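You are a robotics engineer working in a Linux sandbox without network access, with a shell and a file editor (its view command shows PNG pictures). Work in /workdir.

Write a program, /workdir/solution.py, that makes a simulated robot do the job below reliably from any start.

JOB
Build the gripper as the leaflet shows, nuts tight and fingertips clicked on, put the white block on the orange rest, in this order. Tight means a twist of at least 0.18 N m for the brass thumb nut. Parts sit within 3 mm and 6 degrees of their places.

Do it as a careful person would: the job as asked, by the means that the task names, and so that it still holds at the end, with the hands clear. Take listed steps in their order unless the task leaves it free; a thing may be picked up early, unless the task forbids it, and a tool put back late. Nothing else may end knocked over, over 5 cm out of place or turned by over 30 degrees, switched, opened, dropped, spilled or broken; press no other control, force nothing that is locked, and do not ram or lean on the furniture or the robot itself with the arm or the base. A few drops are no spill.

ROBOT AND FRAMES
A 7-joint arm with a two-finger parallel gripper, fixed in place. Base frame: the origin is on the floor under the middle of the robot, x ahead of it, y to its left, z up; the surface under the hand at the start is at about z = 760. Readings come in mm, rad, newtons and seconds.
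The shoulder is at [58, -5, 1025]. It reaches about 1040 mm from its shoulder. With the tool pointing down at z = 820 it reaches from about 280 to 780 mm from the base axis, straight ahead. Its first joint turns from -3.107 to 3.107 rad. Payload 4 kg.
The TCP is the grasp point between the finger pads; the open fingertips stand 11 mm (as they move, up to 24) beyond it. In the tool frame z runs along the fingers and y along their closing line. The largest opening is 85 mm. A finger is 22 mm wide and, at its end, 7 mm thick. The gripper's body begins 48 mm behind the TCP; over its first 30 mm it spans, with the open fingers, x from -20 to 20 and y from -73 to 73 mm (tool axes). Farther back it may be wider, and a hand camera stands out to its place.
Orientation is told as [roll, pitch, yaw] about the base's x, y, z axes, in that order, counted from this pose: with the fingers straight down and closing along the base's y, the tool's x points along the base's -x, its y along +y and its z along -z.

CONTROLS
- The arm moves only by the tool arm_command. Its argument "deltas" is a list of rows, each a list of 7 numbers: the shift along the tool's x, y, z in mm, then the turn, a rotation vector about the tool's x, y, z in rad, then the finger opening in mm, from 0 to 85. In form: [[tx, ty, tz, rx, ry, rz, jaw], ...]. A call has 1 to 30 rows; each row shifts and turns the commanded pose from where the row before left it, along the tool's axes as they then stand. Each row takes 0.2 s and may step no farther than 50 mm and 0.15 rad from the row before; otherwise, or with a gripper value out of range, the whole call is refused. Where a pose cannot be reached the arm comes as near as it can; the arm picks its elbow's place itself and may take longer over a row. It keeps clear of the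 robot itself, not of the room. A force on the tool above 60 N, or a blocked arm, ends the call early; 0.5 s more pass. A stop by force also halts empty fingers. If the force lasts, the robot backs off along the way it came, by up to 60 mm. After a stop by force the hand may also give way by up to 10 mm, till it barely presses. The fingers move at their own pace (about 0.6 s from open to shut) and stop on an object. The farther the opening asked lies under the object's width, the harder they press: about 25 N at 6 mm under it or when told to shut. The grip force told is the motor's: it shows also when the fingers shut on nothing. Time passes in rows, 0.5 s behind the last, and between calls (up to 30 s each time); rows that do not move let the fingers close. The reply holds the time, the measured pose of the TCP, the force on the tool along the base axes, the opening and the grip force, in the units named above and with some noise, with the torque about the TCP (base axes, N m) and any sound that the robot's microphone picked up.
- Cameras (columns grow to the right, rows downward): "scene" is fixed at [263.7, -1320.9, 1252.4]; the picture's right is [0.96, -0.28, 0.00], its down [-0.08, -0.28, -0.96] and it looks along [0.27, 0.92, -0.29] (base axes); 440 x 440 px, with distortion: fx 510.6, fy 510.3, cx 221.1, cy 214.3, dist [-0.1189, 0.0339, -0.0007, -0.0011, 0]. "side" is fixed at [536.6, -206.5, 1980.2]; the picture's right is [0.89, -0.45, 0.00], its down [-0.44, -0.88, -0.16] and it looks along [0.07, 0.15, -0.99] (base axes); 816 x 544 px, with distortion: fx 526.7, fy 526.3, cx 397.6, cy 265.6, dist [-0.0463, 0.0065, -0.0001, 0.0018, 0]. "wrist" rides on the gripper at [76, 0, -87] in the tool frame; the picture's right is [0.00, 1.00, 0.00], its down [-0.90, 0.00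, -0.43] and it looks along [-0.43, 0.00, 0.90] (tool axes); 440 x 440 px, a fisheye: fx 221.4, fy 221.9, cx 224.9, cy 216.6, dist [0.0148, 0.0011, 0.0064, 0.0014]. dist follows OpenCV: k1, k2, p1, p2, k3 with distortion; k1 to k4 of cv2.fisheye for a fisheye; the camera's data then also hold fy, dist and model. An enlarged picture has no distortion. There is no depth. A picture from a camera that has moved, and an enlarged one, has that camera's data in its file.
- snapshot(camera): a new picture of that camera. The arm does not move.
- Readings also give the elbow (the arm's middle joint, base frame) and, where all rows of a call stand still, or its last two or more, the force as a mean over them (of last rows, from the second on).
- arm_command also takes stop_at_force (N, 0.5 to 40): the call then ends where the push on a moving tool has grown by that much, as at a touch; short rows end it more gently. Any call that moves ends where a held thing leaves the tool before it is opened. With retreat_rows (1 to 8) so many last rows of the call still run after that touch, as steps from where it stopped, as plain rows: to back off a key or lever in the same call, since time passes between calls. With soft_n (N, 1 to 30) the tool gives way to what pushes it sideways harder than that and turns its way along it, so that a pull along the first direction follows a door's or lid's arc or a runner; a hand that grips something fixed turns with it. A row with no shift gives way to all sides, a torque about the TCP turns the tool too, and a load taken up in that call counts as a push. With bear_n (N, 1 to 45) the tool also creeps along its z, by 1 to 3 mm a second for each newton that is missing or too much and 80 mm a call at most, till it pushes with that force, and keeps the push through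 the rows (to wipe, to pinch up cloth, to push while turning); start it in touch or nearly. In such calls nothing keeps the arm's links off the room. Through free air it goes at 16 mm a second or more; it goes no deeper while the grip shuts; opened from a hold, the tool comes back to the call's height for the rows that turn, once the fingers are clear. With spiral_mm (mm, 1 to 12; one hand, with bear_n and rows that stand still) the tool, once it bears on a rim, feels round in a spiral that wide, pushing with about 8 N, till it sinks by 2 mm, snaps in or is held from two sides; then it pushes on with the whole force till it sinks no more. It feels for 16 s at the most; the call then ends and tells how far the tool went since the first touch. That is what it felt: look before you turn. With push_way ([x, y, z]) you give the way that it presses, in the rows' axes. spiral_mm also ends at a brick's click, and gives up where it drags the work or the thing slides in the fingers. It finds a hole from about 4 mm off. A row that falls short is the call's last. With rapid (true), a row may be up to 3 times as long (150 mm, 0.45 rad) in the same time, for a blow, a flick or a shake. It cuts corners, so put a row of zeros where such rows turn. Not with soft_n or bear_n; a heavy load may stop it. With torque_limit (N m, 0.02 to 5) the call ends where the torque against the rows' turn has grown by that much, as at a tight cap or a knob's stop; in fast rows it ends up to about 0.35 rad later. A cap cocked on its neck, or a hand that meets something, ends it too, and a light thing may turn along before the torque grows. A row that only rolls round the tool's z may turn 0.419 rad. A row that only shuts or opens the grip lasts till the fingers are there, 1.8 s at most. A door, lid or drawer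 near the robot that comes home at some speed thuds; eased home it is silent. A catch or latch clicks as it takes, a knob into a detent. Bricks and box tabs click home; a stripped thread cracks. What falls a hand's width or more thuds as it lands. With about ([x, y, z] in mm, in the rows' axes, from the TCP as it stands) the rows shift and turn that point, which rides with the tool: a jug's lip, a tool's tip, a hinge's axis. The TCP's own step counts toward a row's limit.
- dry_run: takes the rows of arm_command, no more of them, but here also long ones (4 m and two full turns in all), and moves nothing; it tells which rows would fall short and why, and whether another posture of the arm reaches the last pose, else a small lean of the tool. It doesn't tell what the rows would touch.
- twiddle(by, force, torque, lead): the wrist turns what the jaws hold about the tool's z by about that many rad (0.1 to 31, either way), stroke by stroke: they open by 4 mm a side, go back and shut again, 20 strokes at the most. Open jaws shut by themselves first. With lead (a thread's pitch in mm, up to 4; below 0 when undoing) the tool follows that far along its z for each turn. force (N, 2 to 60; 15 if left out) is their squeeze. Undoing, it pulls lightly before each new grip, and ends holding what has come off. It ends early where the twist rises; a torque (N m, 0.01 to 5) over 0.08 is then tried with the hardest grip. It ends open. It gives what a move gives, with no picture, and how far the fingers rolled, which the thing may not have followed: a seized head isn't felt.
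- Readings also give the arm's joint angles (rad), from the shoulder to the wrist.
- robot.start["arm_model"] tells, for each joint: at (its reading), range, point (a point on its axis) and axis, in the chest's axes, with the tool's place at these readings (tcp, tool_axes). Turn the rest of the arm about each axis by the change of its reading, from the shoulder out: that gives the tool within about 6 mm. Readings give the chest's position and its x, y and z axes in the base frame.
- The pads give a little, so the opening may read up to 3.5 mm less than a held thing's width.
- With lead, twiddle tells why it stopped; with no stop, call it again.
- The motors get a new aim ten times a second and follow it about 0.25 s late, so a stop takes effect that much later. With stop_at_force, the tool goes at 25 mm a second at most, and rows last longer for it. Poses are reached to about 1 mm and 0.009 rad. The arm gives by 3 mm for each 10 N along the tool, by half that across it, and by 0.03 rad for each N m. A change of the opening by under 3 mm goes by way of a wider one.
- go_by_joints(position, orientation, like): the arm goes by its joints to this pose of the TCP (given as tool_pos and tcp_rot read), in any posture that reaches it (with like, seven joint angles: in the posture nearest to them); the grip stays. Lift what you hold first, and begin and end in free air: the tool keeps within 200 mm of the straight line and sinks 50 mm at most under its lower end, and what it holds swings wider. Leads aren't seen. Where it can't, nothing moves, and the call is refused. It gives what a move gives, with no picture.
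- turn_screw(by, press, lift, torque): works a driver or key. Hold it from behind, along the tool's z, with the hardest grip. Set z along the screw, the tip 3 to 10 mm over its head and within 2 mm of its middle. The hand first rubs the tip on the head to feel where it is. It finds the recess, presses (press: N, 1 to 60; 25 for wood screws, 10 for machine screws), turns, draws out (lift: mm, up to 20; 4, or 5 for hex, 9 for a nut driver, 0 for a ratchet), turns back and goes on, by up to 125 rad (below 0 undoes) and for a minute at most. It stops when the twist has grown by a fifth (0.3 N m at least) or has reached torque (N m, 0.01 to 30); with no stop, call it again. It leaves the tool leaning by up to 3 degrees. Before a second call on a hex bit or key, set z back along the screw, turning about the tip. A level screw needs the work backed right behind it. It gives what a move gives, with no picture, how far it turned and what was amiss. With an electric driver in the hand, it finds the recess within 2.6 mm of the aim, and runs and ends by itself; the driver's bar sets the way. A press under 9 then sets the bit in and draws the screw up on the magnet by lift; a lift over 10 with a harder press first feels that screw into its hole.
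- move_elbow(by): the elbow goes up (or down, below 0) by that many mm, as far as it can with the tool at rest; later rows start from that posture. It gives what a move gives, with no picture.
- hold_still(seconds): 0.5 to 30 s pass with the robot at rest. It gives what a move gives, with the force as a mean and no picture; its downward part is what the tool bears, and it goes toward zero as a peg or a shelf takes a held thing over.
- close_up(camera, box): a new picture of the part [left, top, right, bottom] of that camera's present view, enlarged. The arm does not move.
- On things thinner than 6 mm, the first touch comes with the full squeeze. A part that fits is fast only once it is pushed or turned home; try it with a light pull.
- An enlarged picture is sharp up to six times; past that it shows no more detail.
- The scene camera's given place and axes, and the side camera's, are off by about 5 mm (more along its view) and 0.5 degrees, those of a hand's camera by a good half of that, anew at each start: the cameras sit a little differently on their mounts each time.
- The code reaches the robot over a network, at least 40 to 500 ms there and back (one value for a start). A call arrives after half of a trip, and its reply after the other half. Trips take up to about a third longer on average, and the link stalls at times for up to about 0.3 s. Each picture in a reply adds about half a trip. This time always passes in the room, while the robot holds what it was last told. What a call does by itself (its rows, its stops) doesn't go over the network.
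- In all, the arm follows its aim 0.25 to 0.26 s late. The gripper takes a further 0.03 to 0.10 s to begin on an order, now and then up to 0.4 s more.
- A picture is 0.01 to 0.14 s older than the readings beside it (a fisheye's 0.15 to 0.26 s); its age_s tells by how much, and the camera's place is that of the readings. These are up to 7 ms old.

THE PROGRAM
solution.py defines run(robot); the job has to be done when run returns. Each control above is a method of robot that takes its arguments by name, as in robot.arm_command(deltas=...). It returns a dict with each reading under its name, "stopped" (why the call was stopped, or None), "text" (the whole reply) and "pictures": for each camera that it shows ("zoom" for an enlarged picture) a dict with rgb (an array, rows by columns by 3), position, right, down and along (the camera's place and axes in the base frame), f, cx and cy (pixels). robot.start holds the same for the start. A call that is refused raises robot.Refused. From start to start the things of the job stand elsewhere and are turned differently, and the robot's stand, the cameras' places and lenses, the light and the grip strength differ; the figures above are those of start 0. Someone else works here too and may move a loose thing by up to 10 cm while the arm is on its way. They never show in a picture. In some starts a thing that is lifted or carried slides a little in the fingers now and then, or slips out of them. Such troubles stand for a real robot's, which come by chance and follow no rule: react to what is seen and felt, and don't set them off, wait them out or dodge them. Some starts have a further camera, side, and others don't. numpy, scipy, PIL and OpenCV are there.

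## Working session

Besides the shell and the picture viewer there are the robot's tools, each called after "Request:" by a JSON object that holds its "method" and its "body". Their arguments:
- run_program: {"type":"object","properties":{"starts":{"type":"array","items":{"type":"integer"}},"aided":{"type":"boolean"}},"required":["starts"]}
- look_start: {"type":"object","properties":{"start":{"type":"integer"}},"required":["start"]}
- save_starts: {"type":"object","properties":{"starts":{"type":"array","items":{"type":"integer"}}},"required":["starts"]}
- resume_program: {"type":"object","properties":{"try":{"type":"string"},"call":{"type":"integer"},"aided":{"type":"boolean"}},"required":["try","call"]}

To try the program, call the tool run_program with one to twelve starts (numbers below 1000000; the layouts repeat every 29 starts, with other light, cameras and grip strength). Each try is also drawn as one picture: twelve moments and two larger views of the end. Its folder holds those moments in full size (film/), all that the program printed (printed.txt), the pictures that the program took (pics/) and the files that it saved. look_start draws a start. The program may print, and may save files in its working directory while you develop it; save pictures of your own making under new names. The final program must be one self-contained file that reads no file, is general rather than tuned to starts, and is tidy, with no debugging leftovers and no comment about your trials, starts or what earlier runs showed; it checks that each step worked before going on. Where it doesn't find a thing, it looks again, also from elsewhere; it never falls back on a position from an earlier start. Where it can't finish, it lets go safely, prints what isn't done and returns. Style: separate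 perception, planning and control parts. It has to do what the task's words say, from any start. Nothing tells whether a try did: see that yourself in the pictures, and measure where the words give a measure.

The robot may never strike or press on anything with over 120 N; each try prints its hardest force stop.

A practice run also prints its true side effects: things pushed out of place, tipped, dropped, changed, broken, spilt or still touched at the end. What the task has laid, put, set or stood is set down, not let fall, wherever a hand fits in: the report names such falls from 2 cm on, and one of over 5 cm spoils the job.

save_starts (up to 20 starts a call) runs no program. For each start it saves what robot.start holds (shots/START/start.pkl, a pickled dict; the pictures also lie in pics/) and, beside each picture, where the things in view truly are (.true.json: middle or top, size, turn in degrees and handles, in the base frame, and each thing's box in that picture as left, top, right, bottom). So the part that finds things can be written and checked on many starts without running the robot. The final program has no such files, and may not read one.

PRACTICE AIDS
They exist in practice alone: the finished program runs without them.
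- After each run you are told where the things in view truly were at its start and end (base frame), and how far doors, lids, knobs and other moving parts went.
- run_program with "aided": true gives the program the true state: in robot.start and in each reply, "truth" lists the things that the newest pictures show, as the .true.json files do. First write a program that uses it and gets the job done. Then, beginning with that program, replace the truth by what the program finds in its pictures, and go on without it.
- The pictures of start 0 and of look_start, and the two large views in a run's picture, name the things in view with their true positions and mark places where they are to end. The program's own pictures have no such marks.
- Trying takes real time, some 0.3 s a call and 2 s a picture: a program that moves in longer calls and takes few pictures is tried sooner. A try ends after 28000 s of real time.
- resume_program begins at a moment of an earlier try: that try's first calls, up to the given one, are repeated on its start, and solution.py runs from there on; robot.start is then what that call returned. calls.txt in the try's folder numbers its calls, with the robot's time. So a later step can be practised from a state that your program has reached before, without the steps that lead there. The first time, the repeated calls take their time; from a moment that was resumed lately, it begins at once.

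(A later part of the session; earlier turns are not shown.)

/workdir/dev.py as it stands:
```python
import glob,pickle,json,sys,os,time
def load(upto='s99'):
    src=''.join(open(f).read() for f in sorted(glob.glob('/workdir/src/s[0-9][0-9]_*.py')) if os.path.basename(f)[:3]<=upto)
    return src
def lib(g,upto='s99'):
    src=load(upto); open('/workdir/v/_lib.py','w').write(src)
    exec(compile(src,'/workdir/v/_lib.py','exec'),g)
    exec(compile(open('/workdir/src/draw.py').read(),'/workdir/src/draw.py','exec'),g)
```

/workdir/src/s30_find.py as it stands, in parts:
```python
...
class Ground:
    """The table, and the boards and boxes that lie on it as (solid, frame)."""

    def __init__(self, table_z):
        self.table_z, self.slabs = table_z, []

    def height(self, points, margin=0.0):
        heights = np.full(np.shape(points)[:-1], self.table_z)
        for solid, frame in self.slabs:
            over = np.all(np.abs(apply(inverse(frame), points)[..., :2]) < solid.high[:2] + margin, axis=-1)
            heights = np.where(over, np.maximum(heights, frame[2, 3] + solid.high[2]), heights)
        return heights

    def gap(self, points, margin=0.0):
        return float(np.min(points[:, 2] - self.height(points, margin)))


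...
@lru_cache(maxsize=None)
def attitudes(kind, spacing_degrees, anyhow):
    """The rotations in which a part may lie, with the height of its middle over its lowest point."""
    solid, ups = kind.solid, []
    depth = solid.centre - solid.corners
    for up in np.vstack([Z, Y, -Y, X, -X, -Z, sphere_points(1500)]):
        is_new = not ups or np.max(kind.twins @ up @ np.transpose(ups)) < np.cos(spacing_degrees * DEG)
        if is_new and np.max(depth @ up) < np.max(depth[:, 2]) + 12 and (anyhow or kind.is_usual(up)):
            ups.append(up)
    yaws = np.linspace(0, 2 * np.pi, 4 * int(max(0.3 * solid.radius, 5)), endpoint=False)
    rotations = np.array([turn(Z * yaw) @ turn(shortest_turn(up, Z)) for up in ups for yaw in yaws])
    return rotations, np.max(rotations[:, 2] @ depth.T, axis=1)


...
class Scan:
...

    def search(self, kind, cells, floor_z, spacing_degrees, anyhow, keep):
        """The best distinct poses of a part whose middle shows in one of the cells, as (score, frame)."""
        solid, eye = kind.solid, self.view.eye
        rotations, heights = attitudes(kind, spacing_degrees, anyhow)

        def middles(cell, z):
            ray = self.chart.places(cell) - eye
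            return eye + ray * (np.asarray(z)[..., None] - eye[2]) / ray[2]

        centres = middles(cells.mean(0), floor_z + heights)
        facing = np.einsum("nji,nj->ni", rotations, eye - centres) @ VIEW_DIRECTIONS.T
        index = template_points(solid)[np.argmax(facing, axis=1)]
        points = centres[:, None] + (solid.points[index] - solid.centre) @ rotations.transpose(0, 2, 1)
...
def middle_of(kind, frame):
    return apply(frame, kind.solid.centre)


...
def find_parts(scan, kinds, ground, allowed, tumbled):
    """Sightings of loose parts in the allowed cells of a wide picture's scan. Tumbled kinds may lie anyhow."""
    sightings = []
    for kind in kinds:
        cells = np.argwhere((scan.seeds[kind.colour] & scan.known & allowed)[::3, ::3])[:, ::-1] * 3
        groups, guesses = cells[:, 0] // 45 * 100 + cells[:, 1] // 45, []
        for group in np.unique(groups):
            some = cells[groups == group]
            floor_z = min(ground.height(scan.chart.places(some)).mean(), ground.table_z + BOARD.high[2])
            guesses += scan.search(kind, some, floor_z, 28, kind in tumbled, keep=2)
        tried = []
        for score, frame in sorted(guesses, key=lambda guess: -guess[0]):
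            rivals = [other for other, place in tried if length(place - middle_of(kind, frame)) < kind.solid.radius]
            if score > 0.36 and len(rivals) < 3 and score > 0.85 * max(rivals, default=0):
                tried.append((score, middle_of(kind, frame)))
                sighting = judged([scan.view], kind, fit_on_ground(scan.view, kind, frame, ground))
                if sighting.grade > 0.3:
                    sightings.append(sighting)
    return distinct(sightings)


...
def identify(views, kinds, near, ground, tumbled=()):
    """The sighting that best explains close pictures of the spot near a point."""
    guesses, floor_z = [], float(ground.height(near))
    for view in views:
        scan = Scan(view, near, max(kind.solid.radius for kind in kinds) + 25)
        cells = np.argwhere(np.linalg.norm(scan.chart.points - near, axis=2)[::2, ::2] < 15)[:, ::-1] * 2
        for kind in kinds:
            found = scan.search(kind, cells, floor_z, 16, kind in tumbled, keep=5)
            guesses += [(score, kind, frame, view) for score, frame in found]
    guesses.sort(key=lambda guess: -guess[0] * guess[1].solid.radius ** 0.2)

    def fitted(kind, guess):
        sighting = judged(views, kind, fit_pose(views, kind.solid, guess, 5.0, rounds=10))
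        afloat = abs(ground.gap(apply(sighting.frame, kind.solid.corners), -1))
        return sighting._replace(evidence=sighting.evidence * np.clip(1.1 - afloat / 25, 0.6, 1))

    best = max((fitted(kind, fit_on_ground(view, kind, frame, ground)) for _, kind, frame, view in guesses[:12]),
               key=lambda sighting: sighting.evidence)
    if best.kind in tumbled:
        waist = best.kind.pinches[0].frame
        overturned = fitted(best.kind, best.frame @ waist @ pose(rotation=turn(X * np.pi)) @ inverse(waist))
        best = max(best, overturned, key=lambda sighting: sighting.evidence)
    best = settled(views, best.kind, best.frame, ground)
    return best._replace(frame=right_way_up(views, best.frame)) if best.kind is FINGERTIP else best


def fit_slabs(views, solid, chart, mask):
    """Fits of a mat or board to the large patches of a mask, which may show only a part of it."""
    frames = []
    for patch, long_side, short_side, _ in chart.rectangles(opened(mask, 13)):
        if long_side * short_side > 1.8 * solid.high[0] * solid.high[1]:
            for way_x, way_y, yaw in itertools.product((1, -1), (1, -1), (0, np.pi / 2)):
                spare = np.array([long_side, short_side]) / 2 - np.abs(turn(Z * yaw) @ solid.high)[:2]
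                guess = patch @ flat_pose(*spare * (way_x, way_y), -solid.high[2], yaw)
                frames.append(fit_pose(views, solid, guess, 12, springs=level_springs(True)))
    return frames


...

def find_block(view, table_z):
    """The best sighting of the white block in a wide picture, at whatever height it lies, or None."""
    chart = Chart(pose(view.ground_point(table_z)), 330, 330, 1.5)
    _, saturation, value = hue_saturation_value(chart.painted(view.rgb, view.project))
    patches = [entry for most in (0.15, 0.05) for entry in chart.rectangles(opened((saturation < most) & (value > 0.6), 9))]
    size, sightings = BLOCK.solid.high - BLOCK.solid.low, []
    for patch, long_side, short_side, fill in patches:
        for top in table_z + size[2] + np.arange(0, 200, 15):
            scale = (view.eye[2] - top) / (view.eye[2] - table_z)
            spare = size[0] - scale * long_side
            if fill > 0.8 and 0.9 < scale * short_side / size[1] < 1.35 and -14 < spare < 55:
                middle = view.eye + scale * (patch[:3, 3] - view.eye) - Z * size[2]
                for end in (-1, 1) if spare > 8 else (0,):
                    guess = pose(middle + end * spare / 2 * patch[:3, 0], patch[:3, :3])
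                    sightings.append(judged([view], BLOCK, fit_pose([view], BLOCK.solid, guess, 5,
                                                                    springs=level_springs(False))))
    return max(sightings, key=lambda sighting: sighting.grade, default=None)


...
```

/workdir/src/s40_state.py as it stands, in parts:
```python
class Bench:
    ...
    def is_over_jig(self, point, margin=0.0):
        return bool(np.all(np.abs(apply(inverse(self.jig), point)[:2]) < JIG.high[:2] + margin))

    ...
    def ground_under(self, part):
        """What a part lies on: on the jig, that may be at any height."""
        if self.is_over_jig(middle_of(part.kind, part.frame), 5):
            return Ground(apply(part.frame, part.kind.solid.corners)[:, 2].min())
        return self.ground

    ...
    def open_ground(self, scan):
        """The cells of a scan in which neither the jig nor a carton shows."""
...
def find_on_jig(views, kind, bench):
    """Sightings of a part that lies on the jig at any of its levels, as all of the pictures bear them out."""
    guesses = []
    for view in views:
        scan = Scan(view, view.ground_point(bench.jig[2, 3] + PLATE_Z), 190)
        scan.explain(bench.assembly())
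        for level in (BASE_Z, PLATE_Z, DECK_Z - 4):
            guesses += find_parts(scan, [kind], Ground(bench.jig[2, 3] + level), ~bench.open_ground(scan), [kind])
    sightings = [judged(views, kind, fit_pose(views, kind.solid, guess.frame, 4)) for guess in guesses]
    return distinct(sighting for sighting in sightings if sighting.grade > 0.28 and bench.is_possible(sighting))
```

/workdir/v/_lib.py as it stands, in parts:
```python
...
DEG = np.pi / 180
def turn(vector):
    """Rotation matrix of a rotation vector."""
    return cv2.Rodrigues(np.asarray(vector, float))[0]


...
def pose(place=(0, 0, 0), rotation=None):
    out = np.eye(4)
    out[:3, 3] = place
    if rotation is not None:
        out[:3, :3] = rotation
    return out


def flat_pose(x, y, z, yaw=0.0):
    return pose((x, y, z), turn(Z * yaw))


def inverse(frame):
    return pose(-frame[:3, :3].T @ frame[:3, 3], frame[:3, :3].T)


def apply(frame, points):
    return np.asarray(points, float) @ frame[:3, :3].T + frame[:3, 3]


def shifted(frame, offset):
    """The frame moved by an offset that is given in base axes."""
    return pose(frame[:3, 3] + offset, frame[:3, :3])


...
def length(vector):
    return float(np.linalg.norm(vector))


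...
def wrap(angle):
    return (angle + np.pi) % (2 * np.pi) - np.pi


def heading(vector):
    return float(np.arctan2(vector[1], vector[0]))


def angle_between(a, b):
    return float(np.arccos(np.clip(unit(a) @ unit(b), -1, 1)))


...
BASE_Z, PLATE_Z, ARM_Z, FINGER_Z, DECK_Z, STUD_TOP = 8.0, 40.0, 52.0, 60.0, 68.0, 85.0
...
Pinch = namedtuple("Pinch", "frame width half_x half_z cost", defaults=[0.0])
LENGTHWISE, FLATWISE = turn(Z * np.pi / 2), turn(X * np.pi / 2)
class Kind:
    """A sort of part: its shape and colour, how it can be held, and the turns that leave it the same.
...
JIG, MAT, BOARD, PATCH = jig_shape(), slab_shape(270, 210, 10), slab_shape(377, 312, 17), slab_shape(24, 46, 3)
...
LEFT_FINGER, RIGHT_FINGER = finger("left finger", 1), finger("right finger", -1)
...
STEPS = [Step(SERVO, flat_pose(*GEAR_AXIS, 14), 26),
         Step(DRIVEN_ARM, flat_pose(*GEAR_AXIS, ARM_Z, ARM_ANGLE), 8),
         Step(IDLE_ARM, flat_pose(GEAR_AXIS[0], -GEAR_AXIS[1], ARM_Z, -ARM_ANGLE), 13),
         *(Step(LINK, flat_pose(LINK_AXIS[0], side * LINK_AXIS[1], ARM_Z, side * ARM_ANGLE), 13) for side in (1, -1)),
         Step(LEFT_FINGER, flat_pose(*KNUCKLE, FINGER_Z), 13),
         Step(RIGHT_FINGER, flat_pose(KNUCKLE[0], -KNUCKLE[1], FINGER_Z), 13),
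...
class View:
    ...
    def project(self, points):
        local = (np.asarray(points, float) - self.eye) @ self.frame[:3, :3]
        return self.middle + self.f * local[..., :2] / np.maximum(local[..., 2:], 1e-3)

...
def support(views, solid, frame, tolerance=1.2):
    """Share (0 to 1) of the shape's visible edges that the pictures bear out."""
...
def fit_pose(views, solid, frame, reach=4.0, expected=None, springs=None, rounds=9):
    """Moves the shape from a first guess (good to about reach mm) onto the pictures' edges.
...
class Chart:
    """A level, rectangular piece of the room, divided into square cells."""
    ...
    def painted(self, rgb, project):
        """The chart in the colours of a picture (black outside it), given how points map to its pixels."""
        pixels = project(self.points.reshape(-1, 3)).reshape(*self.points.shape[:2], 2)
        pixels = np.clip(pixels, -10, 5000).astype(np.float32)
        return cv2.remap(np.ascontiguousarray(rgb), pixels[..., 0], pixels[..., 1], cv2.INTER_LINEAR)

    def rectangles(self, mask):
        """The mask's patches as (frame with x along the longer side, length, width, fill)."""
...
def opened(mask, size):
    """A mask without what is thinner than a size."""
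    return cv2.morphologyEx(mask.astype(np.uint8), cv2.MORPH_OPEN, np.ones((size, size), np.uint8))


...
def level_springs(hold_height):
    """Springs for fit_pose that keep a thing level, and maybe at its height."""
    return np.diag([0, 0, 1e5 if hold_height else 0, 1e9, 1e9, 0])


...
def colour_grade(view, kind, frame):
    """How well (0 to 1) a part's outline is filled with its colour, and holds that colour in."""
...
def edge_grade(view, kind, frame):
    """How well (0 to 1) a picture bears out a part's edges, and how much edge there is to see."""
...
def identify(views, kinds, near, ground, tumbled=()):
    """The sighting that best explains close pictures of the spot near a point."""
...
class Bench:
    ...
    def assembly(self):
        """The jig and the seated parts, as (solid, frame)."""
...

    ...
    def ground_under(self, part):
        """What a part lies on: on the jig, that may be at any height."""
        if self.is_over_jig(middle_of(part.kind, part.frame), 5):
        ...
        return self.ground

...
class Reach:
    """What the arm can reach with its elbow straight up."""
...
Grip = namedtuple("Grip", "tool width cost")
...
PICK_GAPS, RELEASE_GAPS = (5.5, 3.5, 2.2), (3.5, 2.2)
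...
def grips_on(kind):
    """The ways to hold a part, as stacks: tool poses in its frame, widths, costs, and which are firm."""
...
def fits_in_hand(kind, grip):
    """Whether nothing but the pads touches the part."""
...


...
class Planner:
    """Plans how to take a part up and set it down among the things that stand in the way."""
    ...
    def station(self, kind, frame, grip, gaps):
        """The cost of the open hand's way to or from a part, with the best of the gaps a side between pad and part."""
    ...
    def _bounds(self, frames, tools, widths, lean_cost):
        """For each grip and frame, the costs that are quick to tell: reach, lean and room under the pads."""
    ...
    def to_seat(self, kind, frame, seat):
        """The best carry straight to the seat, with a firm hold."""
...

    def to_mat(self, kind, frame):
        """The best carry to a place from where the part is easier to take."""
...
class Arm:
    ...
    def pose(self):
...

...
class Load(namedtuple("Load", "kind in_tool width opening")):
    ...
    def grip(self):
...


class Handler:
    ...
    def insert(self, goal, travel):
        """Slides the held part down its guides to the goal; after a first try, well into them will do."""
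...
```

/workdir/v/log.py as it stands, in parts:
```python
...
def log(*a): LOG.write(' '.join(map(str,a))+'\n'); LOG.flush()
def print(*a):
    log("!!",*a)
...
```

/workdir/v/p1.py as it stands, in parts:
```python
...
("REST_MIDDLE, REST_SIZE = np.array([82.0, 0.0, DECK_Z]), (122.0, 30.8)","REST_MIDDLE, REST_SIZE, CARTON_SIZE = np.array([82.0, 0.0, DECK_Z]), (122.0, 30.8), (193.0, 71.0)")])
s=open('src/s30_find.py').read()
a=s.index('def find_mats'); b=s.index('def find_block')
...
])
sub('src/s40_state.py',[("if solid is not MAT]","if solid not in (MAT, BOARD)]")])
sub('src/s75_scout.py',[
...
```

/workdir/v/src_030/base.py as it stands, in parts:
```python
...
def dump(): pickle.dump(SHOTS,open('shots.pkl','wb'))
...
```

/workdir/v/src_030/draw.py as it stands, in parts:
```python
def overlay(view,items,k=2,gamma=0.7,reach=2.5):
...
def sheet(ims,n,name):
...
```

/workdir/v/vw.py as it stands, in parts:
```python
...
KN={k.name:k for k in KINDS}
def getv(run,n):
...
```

View /workdir/v/a.png

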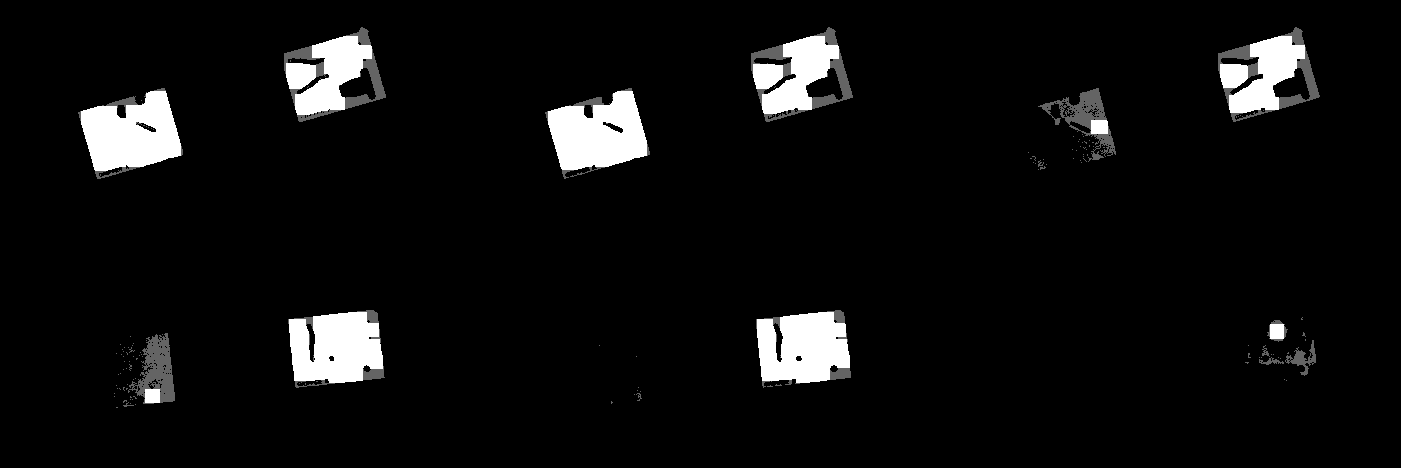

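```bash
cd /workdir; cat > v/p2.py <<'E'
import sys; sys.path.insert(0,'/workdir/v'); from ed import *
s=open('src/s30_find.py').read()
a=s.index('def fit_slabs'); b=s.index('def find_block')
s=s[:a]+'''def find_slabs(views, solid, chart, masks):
    """Mats or boards, as (solid, frame), from the large patches of masks; a patch may show only a part of one."""
    fits, kept = [], []
    for mask, least_width in itertools.product(masks, (13, 4)):
        for patch, *sides, _ in chart.rectangles(opened(mask, least_width)):
            is_known = any(grade > 0.75 and length((frame - patch)[:3, 3]) < solid.high[1] for grade, frame in fits)
            if 1.4 < np.prod(sides / solid.high[:2]) < 8 and not is_known:
                for way_x, way_y, yaw in itertools.product((1, -1), (1, -1), (0, np.pi / 2)):
                    spare = np.divide(sides, 2) - np.abs(turn(Z * yaw) @ solid.high)[:2]
                    guess = patch @ flat_pose(*spare * (way_x, way_y), -solid.high[2], yaw)
                    frame = fit_pose(views, solid, guess, 12, springs=level_springs(True))
                    fits.append((support(views, solid, frame, tolerance=2.0), frame))
    for grade, frame in sorted(fits, key=lambda fit: -fit[0]):
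        if grade > 0.5 and all(length((frame - other)[:3, 3]) > 2 * solid.high[1] for other in kept):
            kept.append(frame)
    return [(solid, frame) for frame in kept]


def find_mats(views, jig):
    """The blue mats at the two ends of the jig."""
    chart = Chart(jig @ pose(Z * MAT.high[2]), 700, 300, 3.0)
    colours = [cv2.split(chart.painted(view.rgb, view.project)) for view in views]
    beside_jig = np.abs(apply(inverse(jig), chart.points)[..., 0]) > JIG.high[0] + 6
    return find_slabs(views, MAT, chart, [
        beside_jig & np.any([(red < most_red * blue) & (blue > least_blue) for red, _, blue in colours], axis=0)
        for least_blue in (90, 130) for most_red in (0.87, 0.94, 0.78)])


def find_board(views, jig):
    """The dark board behind the jig."""
    chart = Chart(jig @ pose((0, JIG.high[1] + 200, BOARD.high[2])), 500, 195, 3.0)
    colours = [cv2.split(cv2.blur(chart.painted(view.rgb, view.project), (3, 3))) for view in views]
    return find_slabs(views, BOARD, chart, [
        np.any([(red < most_red * green) & (green > 8) & (green < 150) for red, green, _ in colours], axis=0)
        for most_red in (1.02, 0.96, 1.08, 1.14)])


'''+s[b:]
open('src/s30_find.py','w').write(s)
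E
python v/p2.py
cat > v/n6.py <<'E'
from vw import *
runs=[r for r in sorted(glob.glob('/workdir/runs/02[2-9]_*')+glob.glob('/workdir/runs/030_*')) if os.path.exists(r+'/state0.pkl') and os.path.exists(r+'/vw/14.pkl')]
for run in runs[int(sys.argv[1])::2]:
    r=os.path.basename(run); S=pickle.load(open(run+'/state0.pkl','rb')); jig=S['jig']
    try: vs=[getv(r,n) for n in range(7,15)]
    except Exception as e: continue
    t0=time.time(); o=''
    for sol,fr in find_mats(vs,jig)+find_board(vs,jig):
        f=inverse(jig)@fr; o+=' %s %s %.0f s%.2f'%('M' if sol is MAT else 'B',f[:2,3].round(),wrap(2*heading(f[:3,0]))/2/DEG,support(vs,sol,fr,2.0))
    print(r,o,'%.0fs'%(time.time()-t0),flush=True)
E
(./py v/n6.py 0 > v/o0.txt 2>&1 & ./py v/n6.py 1 > v/o1.txt 2>&1; wait); sort v/o0.txt v/o1.txt
```

```text
022_start0  M [308.  28.] -1 s0.92 M [-322.   37.] -1 s0.86 B [112. 331.] -2 s0.61 8s
022_start1  M [333. -24.] 2 s0.86 M [-315.  -35.] 0 s0.84 B [117. 269.] -2 s0.89 2s
022_start2  M [298. 122.] 16 s0.88 M [-308.  -50.] 16 s0.83 7s
022_start3  M [-310.  -33.] -2 s0.86 M [303. -46.] -3 s0.84 B [133. 255.] -4 s0.85 2s
022_start4  M [318.   4.] -1 s0.86 M [-304.  -22.] 1 s0.85 B [120. 291.] -1 s0.86 2s
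022_start5  M [-309.  -41.] -1 s0.84 M [328. -40.] 0 s0.84 B [126. 257.] -3 s0.85 3s
022_start6  M [315. -35.] 0 s0.87 M [-315.  -35.] 0 s0.85 B [116. 270.] -2 s0.87 2s
022_start7  M [303. -34.] -4 s0.92 M [-315.  -36.] -0 s0.87 B [117. 268.] -2 s0.90 2s
022_start8  M [307.   7.] 6 s0.89 M [-319.  -61.] 6 s0.79 B [ 77. 288.] 4 s0.87 2s
022_start9  M [315. -35.] -0 s0.88 M [-315.  -35.] -0 s0.85 B [117. 269.] -2 s0.90 3s
025_start0  M [308.  27.] -1 s0.94 M [-322.   38.] -1 s0.88 B [112. 331.] -2 s0.61 9s
025_start10  M [-318.  -50.] 3 s0.80 M [311. -12.] 3 s0.80 B [ 94. 279.] 2 s0.89 4s
025_start11  M [-315.  -34.] -0 s0.87 M [329. -35.] 4 s0.87 B [117. 270.] -2 s0.89 2s
025_start12  M [-372.  -25.] -11 s0.89 M [320. -41.] 5 s0.78 B [109. 268.] -4 s0.88 2s
025_start15  M [327. -50.] 4 s0.90 M [-315.  -36.] 0 s0.88 B [116. 269.] -2 s0.83 2s
025_start16  M [313. -28.] 1 s0.86 M [-314.  -47.] 1 s0.75 B [108. 272.] -1 s0.81 2s
025_start17  M [-307.  -55.] 2 s0.89 M [322. -30.] 2 s0.86 B [112. 266.] 0 s0.78 2s
025_start19  M [-316.  -35.] 7 s0.87 M [305. -16.] 4 s0.85 B [ 88. 275.] 2 s0.86 4s
025_start20  M [298. -24.] 1 s0.92 M [-326.  -30.] 6 s0.89 B [ 94. 276.] -1 s0.80 2s
025_start22  M [330. -34.] 1 s0.88 M [-300.  -46.] 1 s0.77 B [126. 267.] -1 s0.88 2s
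025_start4  M [318.   4.] -1 s0.87 M [-305.  -22.] 1 s0.85 B [120. 291.] -1 s0.85 2s
025_start6  M [314. -35.] 0 s0.87 M [-315.  -35.] 0 s0.84 B [116. 270.] -2 s0.87 2s
027_start13  M [-315.  -35.] 0 s0.86 M [315. -35.] 0 s0.69 B [116. 270.] -2 s0.88 10s
027_start14  M [315. -35.] 0 s0.89 M [-315.  -35.] 0 s0.86 B [116. 269.] -2 s0.91 5s
027_start15  M [327. -51.] 4 s0.90 M [-315.  -36.] 0 s0.88 B [116. 269.] -2 s0.83 2s
027_start16  M [313. -28.] 1 s0.86 M [-314.  -47.] 1 s0.75 B [108. 272.] -1 s0.81 2s
027_start18  M [-311.  -41.] 4 s0.85 M [322.  13.] 6 s0.84 B [ 96. 295.] 3 s0.89 3s
027_start21  M [-358.  -42.] 5 s0.84 M [325. -22.] -4 s0.83 M [202. 245.] 88 s0.57 B [117. 270.] -2 s0.89 6s
027_start23  M [-315.  -35.] 0 s0.90 M [334. -36.] -5 s0.79 B [116. 269.] -2 s0.88 4s
027_start24  M [309.  -0.] 6 s0.87 M [-321.  -70.] 6 s0.82 B [ 79. 274.] 4 s0.72 8s
027_start25  M [-361.  -33.] 6 s0.83 M [315. -35.] 0 s0.76 B [116. 269.] -2 s0.89 3s
027_start26  M [-327.   58.] -7 s0.92 M [310.  42.] -2 s0.84 B [118. 348.] -2 s0.64 5s
027_start28  M [339. -42.] 2 s0.92 M [-313.  -11.] -2 s0.81 B [130. 276.] -4 s0.90 2s
027_start6  M [-315.  -35.] 0 s0.86 M [315. -35.] 0 s0.86 B [116. 270.] -2 s0.87 2s
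029_start0  M [308.  27.] -1 s0.94 M [-322.   38.] -1 s0.87 B [112. 331.] -2 s0.62 8s
029_start1  M [333. -24.] 2 s0.87 M [-315.  -35.] -0 s0.84 B [117. 269.] -2 s0.89 2s
029_start17  M [-307.  -54.] 2 s0.89 M [322. -30.] 2 s0.86 B [112. 266.] 0 s0.77 2s
029_start2  M [298. 122.] 16 s0.88 M [-308.  -50.] 16 s0.83 7s
029_start26  M [-327.   58.] -7 s0.90 M [310.  42.] -2 s0.84 B [118. 348.] -2 s0.64 4s
029_start27  M [304. -26.] 3 s0.90 M [-306.  -36.] 6 s0.85 B [115. 262.] -1 s0.88 2s
029_start28  M [339. -42.] 2 s0.91 M [-313.  -11.] -2 s0.88 B [130. 277.] -4 s0.90 2s
029_start3  M [-309.  -33.] -2 s0.86 M [303. -46.] -3 s0.83 B [133. 255.] -4 s0.84 2s
029_start5  M [-309.  -41.] -1 s0.85 M [328. -40.] 1 s0.84 B [126. 258.] -3 s0.85 2s
029_start6  M [314. -35.] 0 s0.86 M [-315.  -35.] 0 s0.85 B [116. 269.] -2 s0.87 2s
029_start7  M [303. -34.] -4 s0.92 M [-315.  -36.] -0 s0.86 B [117. 268.] -2 s0.89 2s
029_start9  M [315. -35.] 0 s0.90 M [-315.  -35.] 0 s0.85 B [117. 269.] -2 s0.90 3s
030_start33  M [318.   4.] -1 s0.86 M [-304.  -22.] 1 s0.85 B [121. 291.] -1 s0.84 2s
030_start35  M [315. -35.] -0 s0.88 M [-315.  -35.] 0 s0.86 B [117. 269.] -2 s0.88 2s
030_start37  M [307.   7.] 6 s0.91 M [-319.  -61.] 6 s0.82 B [ 77. 288.] 4 s0.90 2s
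030_start39  M [310. -12.] 4 s0.82 M [-318.  -51.] 3 s0.82 B [ 94. 279.] 2 s0.90 3s
030_start40  M [329. -35.] 4 s0.89 M [-315.  -35.] 0 s0.87 B [116. 269.] -2 s0.90 2s
030_start41  M [-372.  -25.] -11 s0.91 M [320. -40.] 5 s0.85 B [109. 268.] -4 s0.90 2s
030_start42  M [-315.  -36.] 0 s0.88 M [315. -35.] 0 s0.75 B [116. 269.] -2 s0.90 2s
030_start43  M [315. -35.] 0 s0.82 M [-315.  -35.] 0 s0.80 B [116. 269.] -2 s0.87 4s
030_start44  M [-314.  -35.] -0 s0.89 M [328. -51.] 4 s0.87 B [117. 269.] -2 s0.83 3s
030_start45  M [314. -27.] 1 s0.86 M [-314.  -46.] 1 s0.75 B [109. 273.] -1 s0.82 3s
030_start46  M [-307.  -54.] 2 s0.85 M [322. -30.] 2 s0.84 B [112. 266.] 0 s0.75 3s
030_start47  M [-311.  -41.] 4 s0.85 M [321.  13.] 6 s0.84 B [ 96. 295.] 2 s0.87 3s
```

```bash
cd /workdir; cat > v/p3.py <<'E'
import sys; sys.path.insert(0,'/workdir/v'); from ed import *
sub('src/s30_find.py',[
("""    return find_slabs(views, MAT, chart, [
        beside_jig & np.any([(red < most_red * blue) & (blue > least_blue) for red, _, blue in colours], axis=0)
        for least_blue in (90, 130) for most_red in (0.87, 0.94, 0.78)])
""","""    mats = find_slabs(views, MAT, chart, [
        beside_jig & np.any([(red < most_red * blue) & (blue > least_blue) for red, _, blue in colours], axis=0)
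        for least_blue in (90, 130) for most_red in (0.87, 0.94, 0.78)])
    return [(solid, frame) for solid, frame in mats if abs(apply(inverse(jig), frame[:3, 3])[1]) < 170]
"""),
('''    """The table, and the boards and boxes that lie on it as (solid, frame)."""

    def __init__(self, table_z):
        self.table_z, self.slabs = table_z, []
''','''    """The table, and the boards and boxes that lie on it as (solid, frame).

    A part that leans on something there may have its middle higher than when it lies flat, by `prop` at the most.
    """

    def __init__(self, table_z, prop=12.0):
        self.table_z, self.prop, self.slabs = table_z, prop, []
'''),
("def attitudes(kind, spacing_degrees, anyhow):","def attitudes(kind, spacing_degrees, anyhow, prop):"),
("np.max(depth[:, 2]) + 12 and","np.max(depth[:, 2]) + prop and"),
("""    def search(self, kind, cells, floor_z, spacing_degrees, anyhow, keep):""","""    def search(self, kind, cells, floor_z, rotations_and_heights, spacing_degrees, keep):"""),
("""        rotations, heights = attitudes(kind, spacing_degrees, anyhow)
""","""        rotations, heights = rotations_and_heights
"""),
("scan.search(kind, some, floor_z, 28, kind in tumbled, keep=2)","scan.search(kind, some, floor_z, attitudes(kind, 28, kind in tumbled, ground.prop), 28, keep=2)"),
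("scan.search(kind, cells, floor_z, 16, kind in tumbled, keep=5)","scan.search(kind, cells, floor_z, attitudes(kind, 16, kind in tumbled, ground.prop), 16, keep=5)"),
])
sub('src/s40_state.py',[
("[:, 2].min())\n        return self.ground","[:, 2].min(), prop=40.0)\n        return self.ground"),
("""        for level in (BASE_Z, PLATE_Z, DECK_Z - 4):
            guesses += find_parts(scan, [kind], Ground(bench.jig[2, 3] + level), ~bench.open_ground(scan), [kind])
""","""        for level, prop in ((BASE_Z, 40.0), (PLATE_Z, 25.0), (DECK_Z - 4, 12.0)):
            ground = Ground(bench.jig[2, 3] + level, prop)
            guesses += find_parts(scan, [kind], ground, ~bench.open_ground(scan), [kind])
"""),
])
E
python v/p3.py
cat > v/n9.py <<'E'
from vw import *
import re
TN={'servo':'gripper servo','gear arm with seven teeth':'gear arm','gear arm with six teeth':'gear arm','link':'finger link','left finger':'gripper finger','right finger':'gripper finger','spacer':'nylon spacer','cover':'gear cover','thumb nut':'brass thumb nut','fingertip':'fingertip','white block':'white block'}
cases=[]
for run in sorted(glob.glob('/workdir/runs/02[89]_*')+glob.glob('/workdir/runs/030_*')):
    seen=set()
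    for m in re.finditer(r'onjig v(\d+)',open(run+'/log.txt').read()):
        n=int(m.group(1)); r=os.path.basename(run); v=getv(r,n+2); B=v.B; kind=STEPS[len(B.seated)].kind
        ts=[t for t in v.truth if t['name']==TN[kind.name] and B.is_over_jig(np.array(t['centre']),0) and not any(length(middle_of(s.kind,s.frame)-t['centre'])<4 for s in B.seated)]
        if ts and (kind.name,len(B.seated)) not in seen: cases.append((r,n,kind.name,np.array(ts[0]['centre']),ts[0].get('tilt'))); seen.add((kind.name,len(B.seated)))
pickle.dump(cases,open('v/onjig.pkl','wb')); print(len(cases))
E
./py v/n9.py
cat > v/n10.py <<'E'
from vw import *
for r,n,k,c,tilt in pickle.load(open('v/onjig.pkl','rb'))[int(sys.argv[1])::2]:
    vs=[getv(r,n+i) for i in range(3)]; t0=time.time(); res=find_on_jig(vs,KN[k],vs[2].B)
    print(r,n,k[-12:],apply(inverse(vs[0].B.jig),c).round(),tilt,'|',' '.join('%.2f/%.0f'%(s.grade,length(middle_of(s.kind,s.frame)-c)) for s in res[:4]),'%.0fs'%(time.time()-t0),flush=True)
E
(./py v/n10.py 0 > v/o0.txt 2>&1 & ./py v/n10.py 1 > v/o1.txt 2>&1; wait); sort v/o0.txt v/o1.txt
```

```text
12
029_start28 145 spacer [117.  65.  19.] 0 | 0.56/1 0.33/89 0.31/240 6s
029_start7 103 cover [-66.  26.  65.] 9 | 0.74/0 4s
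030_start35 67 link [-127.  -21.   51.] 0 | 0.54/3 0.35/110 0.34/60 23s
030_start40 106 spacer [110.  72.  19.] 0 | 0.56/1 0.41/238 0.34/88 0.30/129 5s
030_start40 64 left finger [67. 64. 18.] 0 | 0.77/1 0.38/69 0.32/185 27s
030_start42 111 right finger [ 29. -33.  69.] 0 | 0.68/2 0.29/79 20s
030_start42 151 spacer [ 63. -73.  19.] 0 | 0.63/1 5s
030_start44 125 cover [96. 59. 13.] 0 | 0.59/2 2s
030_start44 233 fingertip [ 34. -60.  18.] 0 | 0.48/2 4s
030_start45 88 right finger [ 29. -32.  76.] 24 | 0.72/1 0.32/142 19s
030_start47 106 left finger [100.  70.  18.] 0 | 0.64/3 0.31/102 23s
030_start47 130 right finger [ 99. -29.  47.] 47 | 0.31/8 12s
```

```bash
cd /workdir; cat > v/n11.py <<'E'
from vw import *
r='030_start47'; vs=[getv(r,130+i) for i in range(3)]; B=vs[2].B; k=RIGHT_FINGER
g=find_on_jig(vs,k,B)[0]; c=np.array([410,-4,807.])
print(g.grade,middle_of(k,g.frame)-c,angle_between(g.frame[:3,2],Z)/DEG)
p=identify(vs[1:],[k],middle_of(k,g.frame),B.ground_under(g),{k})
print(p.grade,middle_of(k,p.frame)-c,angle_between(p.frame[:3,2],Z)/DEG,[ (round(edge_grade(v,k,p.frame)[0],2),round(colour_grade(v,k,p.frame),2)) for v in vs])
ims=[]
for s in (g,p):
  for v in vs:
    im=overlay(v,[(k.solid,s.frame)],k=3); q=(v.project(c)*3).astype(int); im=cv2.copyMakeBorder(im,250,250,250,250,0); ims.append(im[q[1]:q[1]+500,q[0]:q[0]+500].copy())
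sheet(ims,3,'v/a.png')
R=Reach(pickle.load(open('/workdir/runs/'+r+'/state0.pkl','rb'))['start'])
P=Planner(R,B.ground,B.assembly()); t0=time.time()
c1=P.to_seat(k,p.frame,B.jig@STEPS[6].seat); c2=P.to_mat(k,p.frame); print(c1 and c1.cost,c2 and (c2.cost,c2.grip.width),time.time()-t0)
E
./py v/n11.py
```

```text
0.31314879812934326 [ 1.1  0.5 -8.2] 43.953678627136014
0.5477295431521609 [-0.6 -0.4 -2.7] 47.502236151252546 [(np.float64(0.36), np.float64(1.0)), (np.float64(0.55), np.float64(1.0)), (np.float64(0.54), np.float64(1.0))]
None None 61.79367733001709
```

View /workdir/v/a.png

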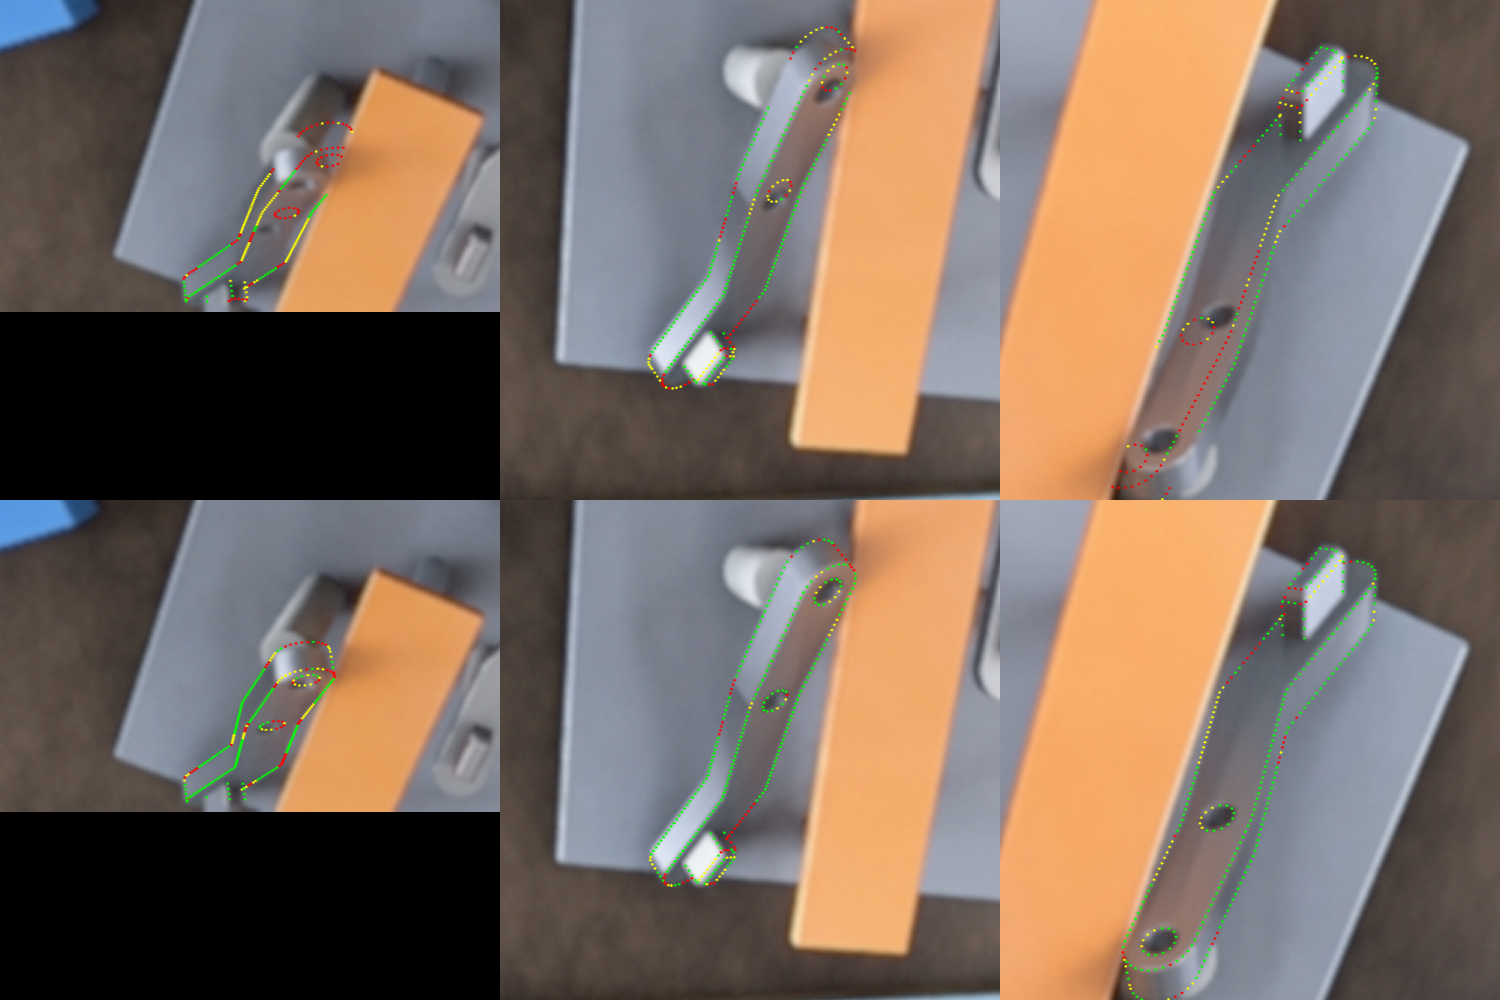

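```bash
cd /workdir; cat > v/n12.py <<'E'
from vw import *
r='030_start47'; vs=[getv(r,130+i) for i in range(3)]; B=vs[2].B; k=RIGHT_FINGER
if not os.path.exists('v/f47.npy'):
    g=find_on_jig(vs,k,B)[0]; p=identify(vs[1:],[k],middle_of(k,g.frame),B.ground_under(g),{k}); np.save('v/f47.npy',shifted(p.frame,2*Z))
f=np.load('v/f47.npy'); print(inverse(B.jig)@f)
R=Reach(pickle.load(open('/workdir/runs/'+r+'/state0.pkl','rb'))['start'])
P=Planner(R,B.ground,B.assembly())
def picks(k,f):
    tools,widths,costs,_=grips_on(k); b=P._bounds([f],tools,widths,0.6)[:,0]+costs; ok=np.flatnonzero(np.isfinite(b)); res={}
    for n in ok[np.argsort(b[ok])][::3]:
        g=Grip(tools[n],widths[n],costs[n]); e=res.setdefault(widths[n],[0,0,0,9])
        e[0]+=1
        if fits_in_hand(k,g):
            e[1]+=1; s=P.station(k,f,g,PICK_GAPS)
            if np.isfinite(s.cost): e[2]+=1; e[3]=min(e[3],round(s.cost+b[n],1))
    return res
print(picks(k,f))
k2=Kind('x',k.solid,'grey',[Pinch(p.frame@pose(rotation=FLATWISE),7.8,p.half_x,7.5,0.9) for p in k.pinches[:2]])
print(picks(k2,f))
E
./py v/n12.py
```

```text
[[  0.8   0.1   0.5  52.6]
 [ -0.4   0.8   0.5 -24.8]
 [ -0.4  -0.6   0.7  66.9]
 [  0.    0.    0.    1. ]]
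{np.float64(15.0): [4171, 2202, 0, 9], np.float64(14.1): [654, 70, 0, 9], np.float64(5.6): [899, 41, 0, 9]}
{np.float64(7.8): [1532, 933, 99, np.float64(1.7)]}
```

```bash
cd /workdir; ls; ls v | head -150; wc -l src/*; cat mk
```

```text
__pycache__
dev.py
mk
pics
py
runs
shots
solution.py
src
start0
v
DROP
NONUT
_lib.py
a.png
a1.py
a2.py
a3.py
a4.py
b.png
b1.py
b2.py
b3.py
b4.py
b5.py
b6.py
b7.py
ba.py
c1.py
c2.py
c27.npy
c3.py
cases.pkl
collect.py
d1.py
data.py
e1.py
e10.py
e2.py
e3.py
e4.py
e5.py
e6.py
e7.py
e8.py
e9.py
ed.py
f47.npy
fj.py
fj2.py
fp.py
g.py
h1.py
h2.py
h3.py
h4.pkl
h4.py
h5.py
i1.py
i2.py
jig.pkl
jig2.pkl
jr.py
k1.py
k10.py
k2.py
k3.py
k4.py
k5.py
k6.py
k7.py
k8.py
k9.pkl
k9.py
lay.py
leaf.png
leaf1.png
leaf2.png
leaf3.png
leaf4.png
leaf5.png
leaf6.png
log.py
m1.py
m2.py
m3.py
m4.py
m5.py
n1.py
n10.py
n11.py
n12.py
n2.py
n3.py
n4.py
n5.py
n6.py
n7.py
n8.py
n9.py
o0.txt
o1.txt
onjig.pkl
p0.png
p1.png
p1.py
p2.png
p2.py
p3.png
p3.py
p4.png
p5.png
p6.png
pfit.py
poses_a.pkl
poses_b.pkl
rect.py
resume.txt
side0.png
side1.png
sight1.pkl
sight10.pkl
sight11.pkl
sight12.pkl
sight15.pkl
sight17.pkl
sight2.pkl
sight24.pkl
sight3.pkl
sight6.pkl
sight7.pkl
sight8.pkl
src_027
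src_029
src_030
st.py
sum.py
t1.png
t1.py
t10.png
t11.png
t12.png
t15.png
t17.png
t2.png
t2.py
t24.png
t3.png
t3.py
t4.py
t5.py
t6.png
t7.png
t8.png
vw.py
x1.py
    83 src/base.py
    18 src/draw.py
   116 src/s00_head.py
   162 src/s10_solid.py
   235 src/s15_shapes.py
   166 src/s20_view.py
   136 src/s25_bench.py
   456 src/s30_find.py
    97 src/s40_state.py
   137 src/s50_reach.py
   286 src/s55_grasp.py
   156 src/s70_arm.py
   259 src/s75_scout.py
   201 src/s80_build.py
   159 src/s85_job.py
    11 src/s90_run.py
  2678 total
#!/bin/bash
# mk script.py : aided dev solution = lib + script ;  mk : final solution
cd /workdir
if [ -z "$1" ]; then cat src/s[0-9][0-9]_*.py > solution.py
else (cat src/s[0-9][0-9]_*.py; echo; echo "import pickle,sys,os,time"; cat src/draw.py "$@") > solution.py; fi
python -m py_compile solution.py && wc -l solution.py
```

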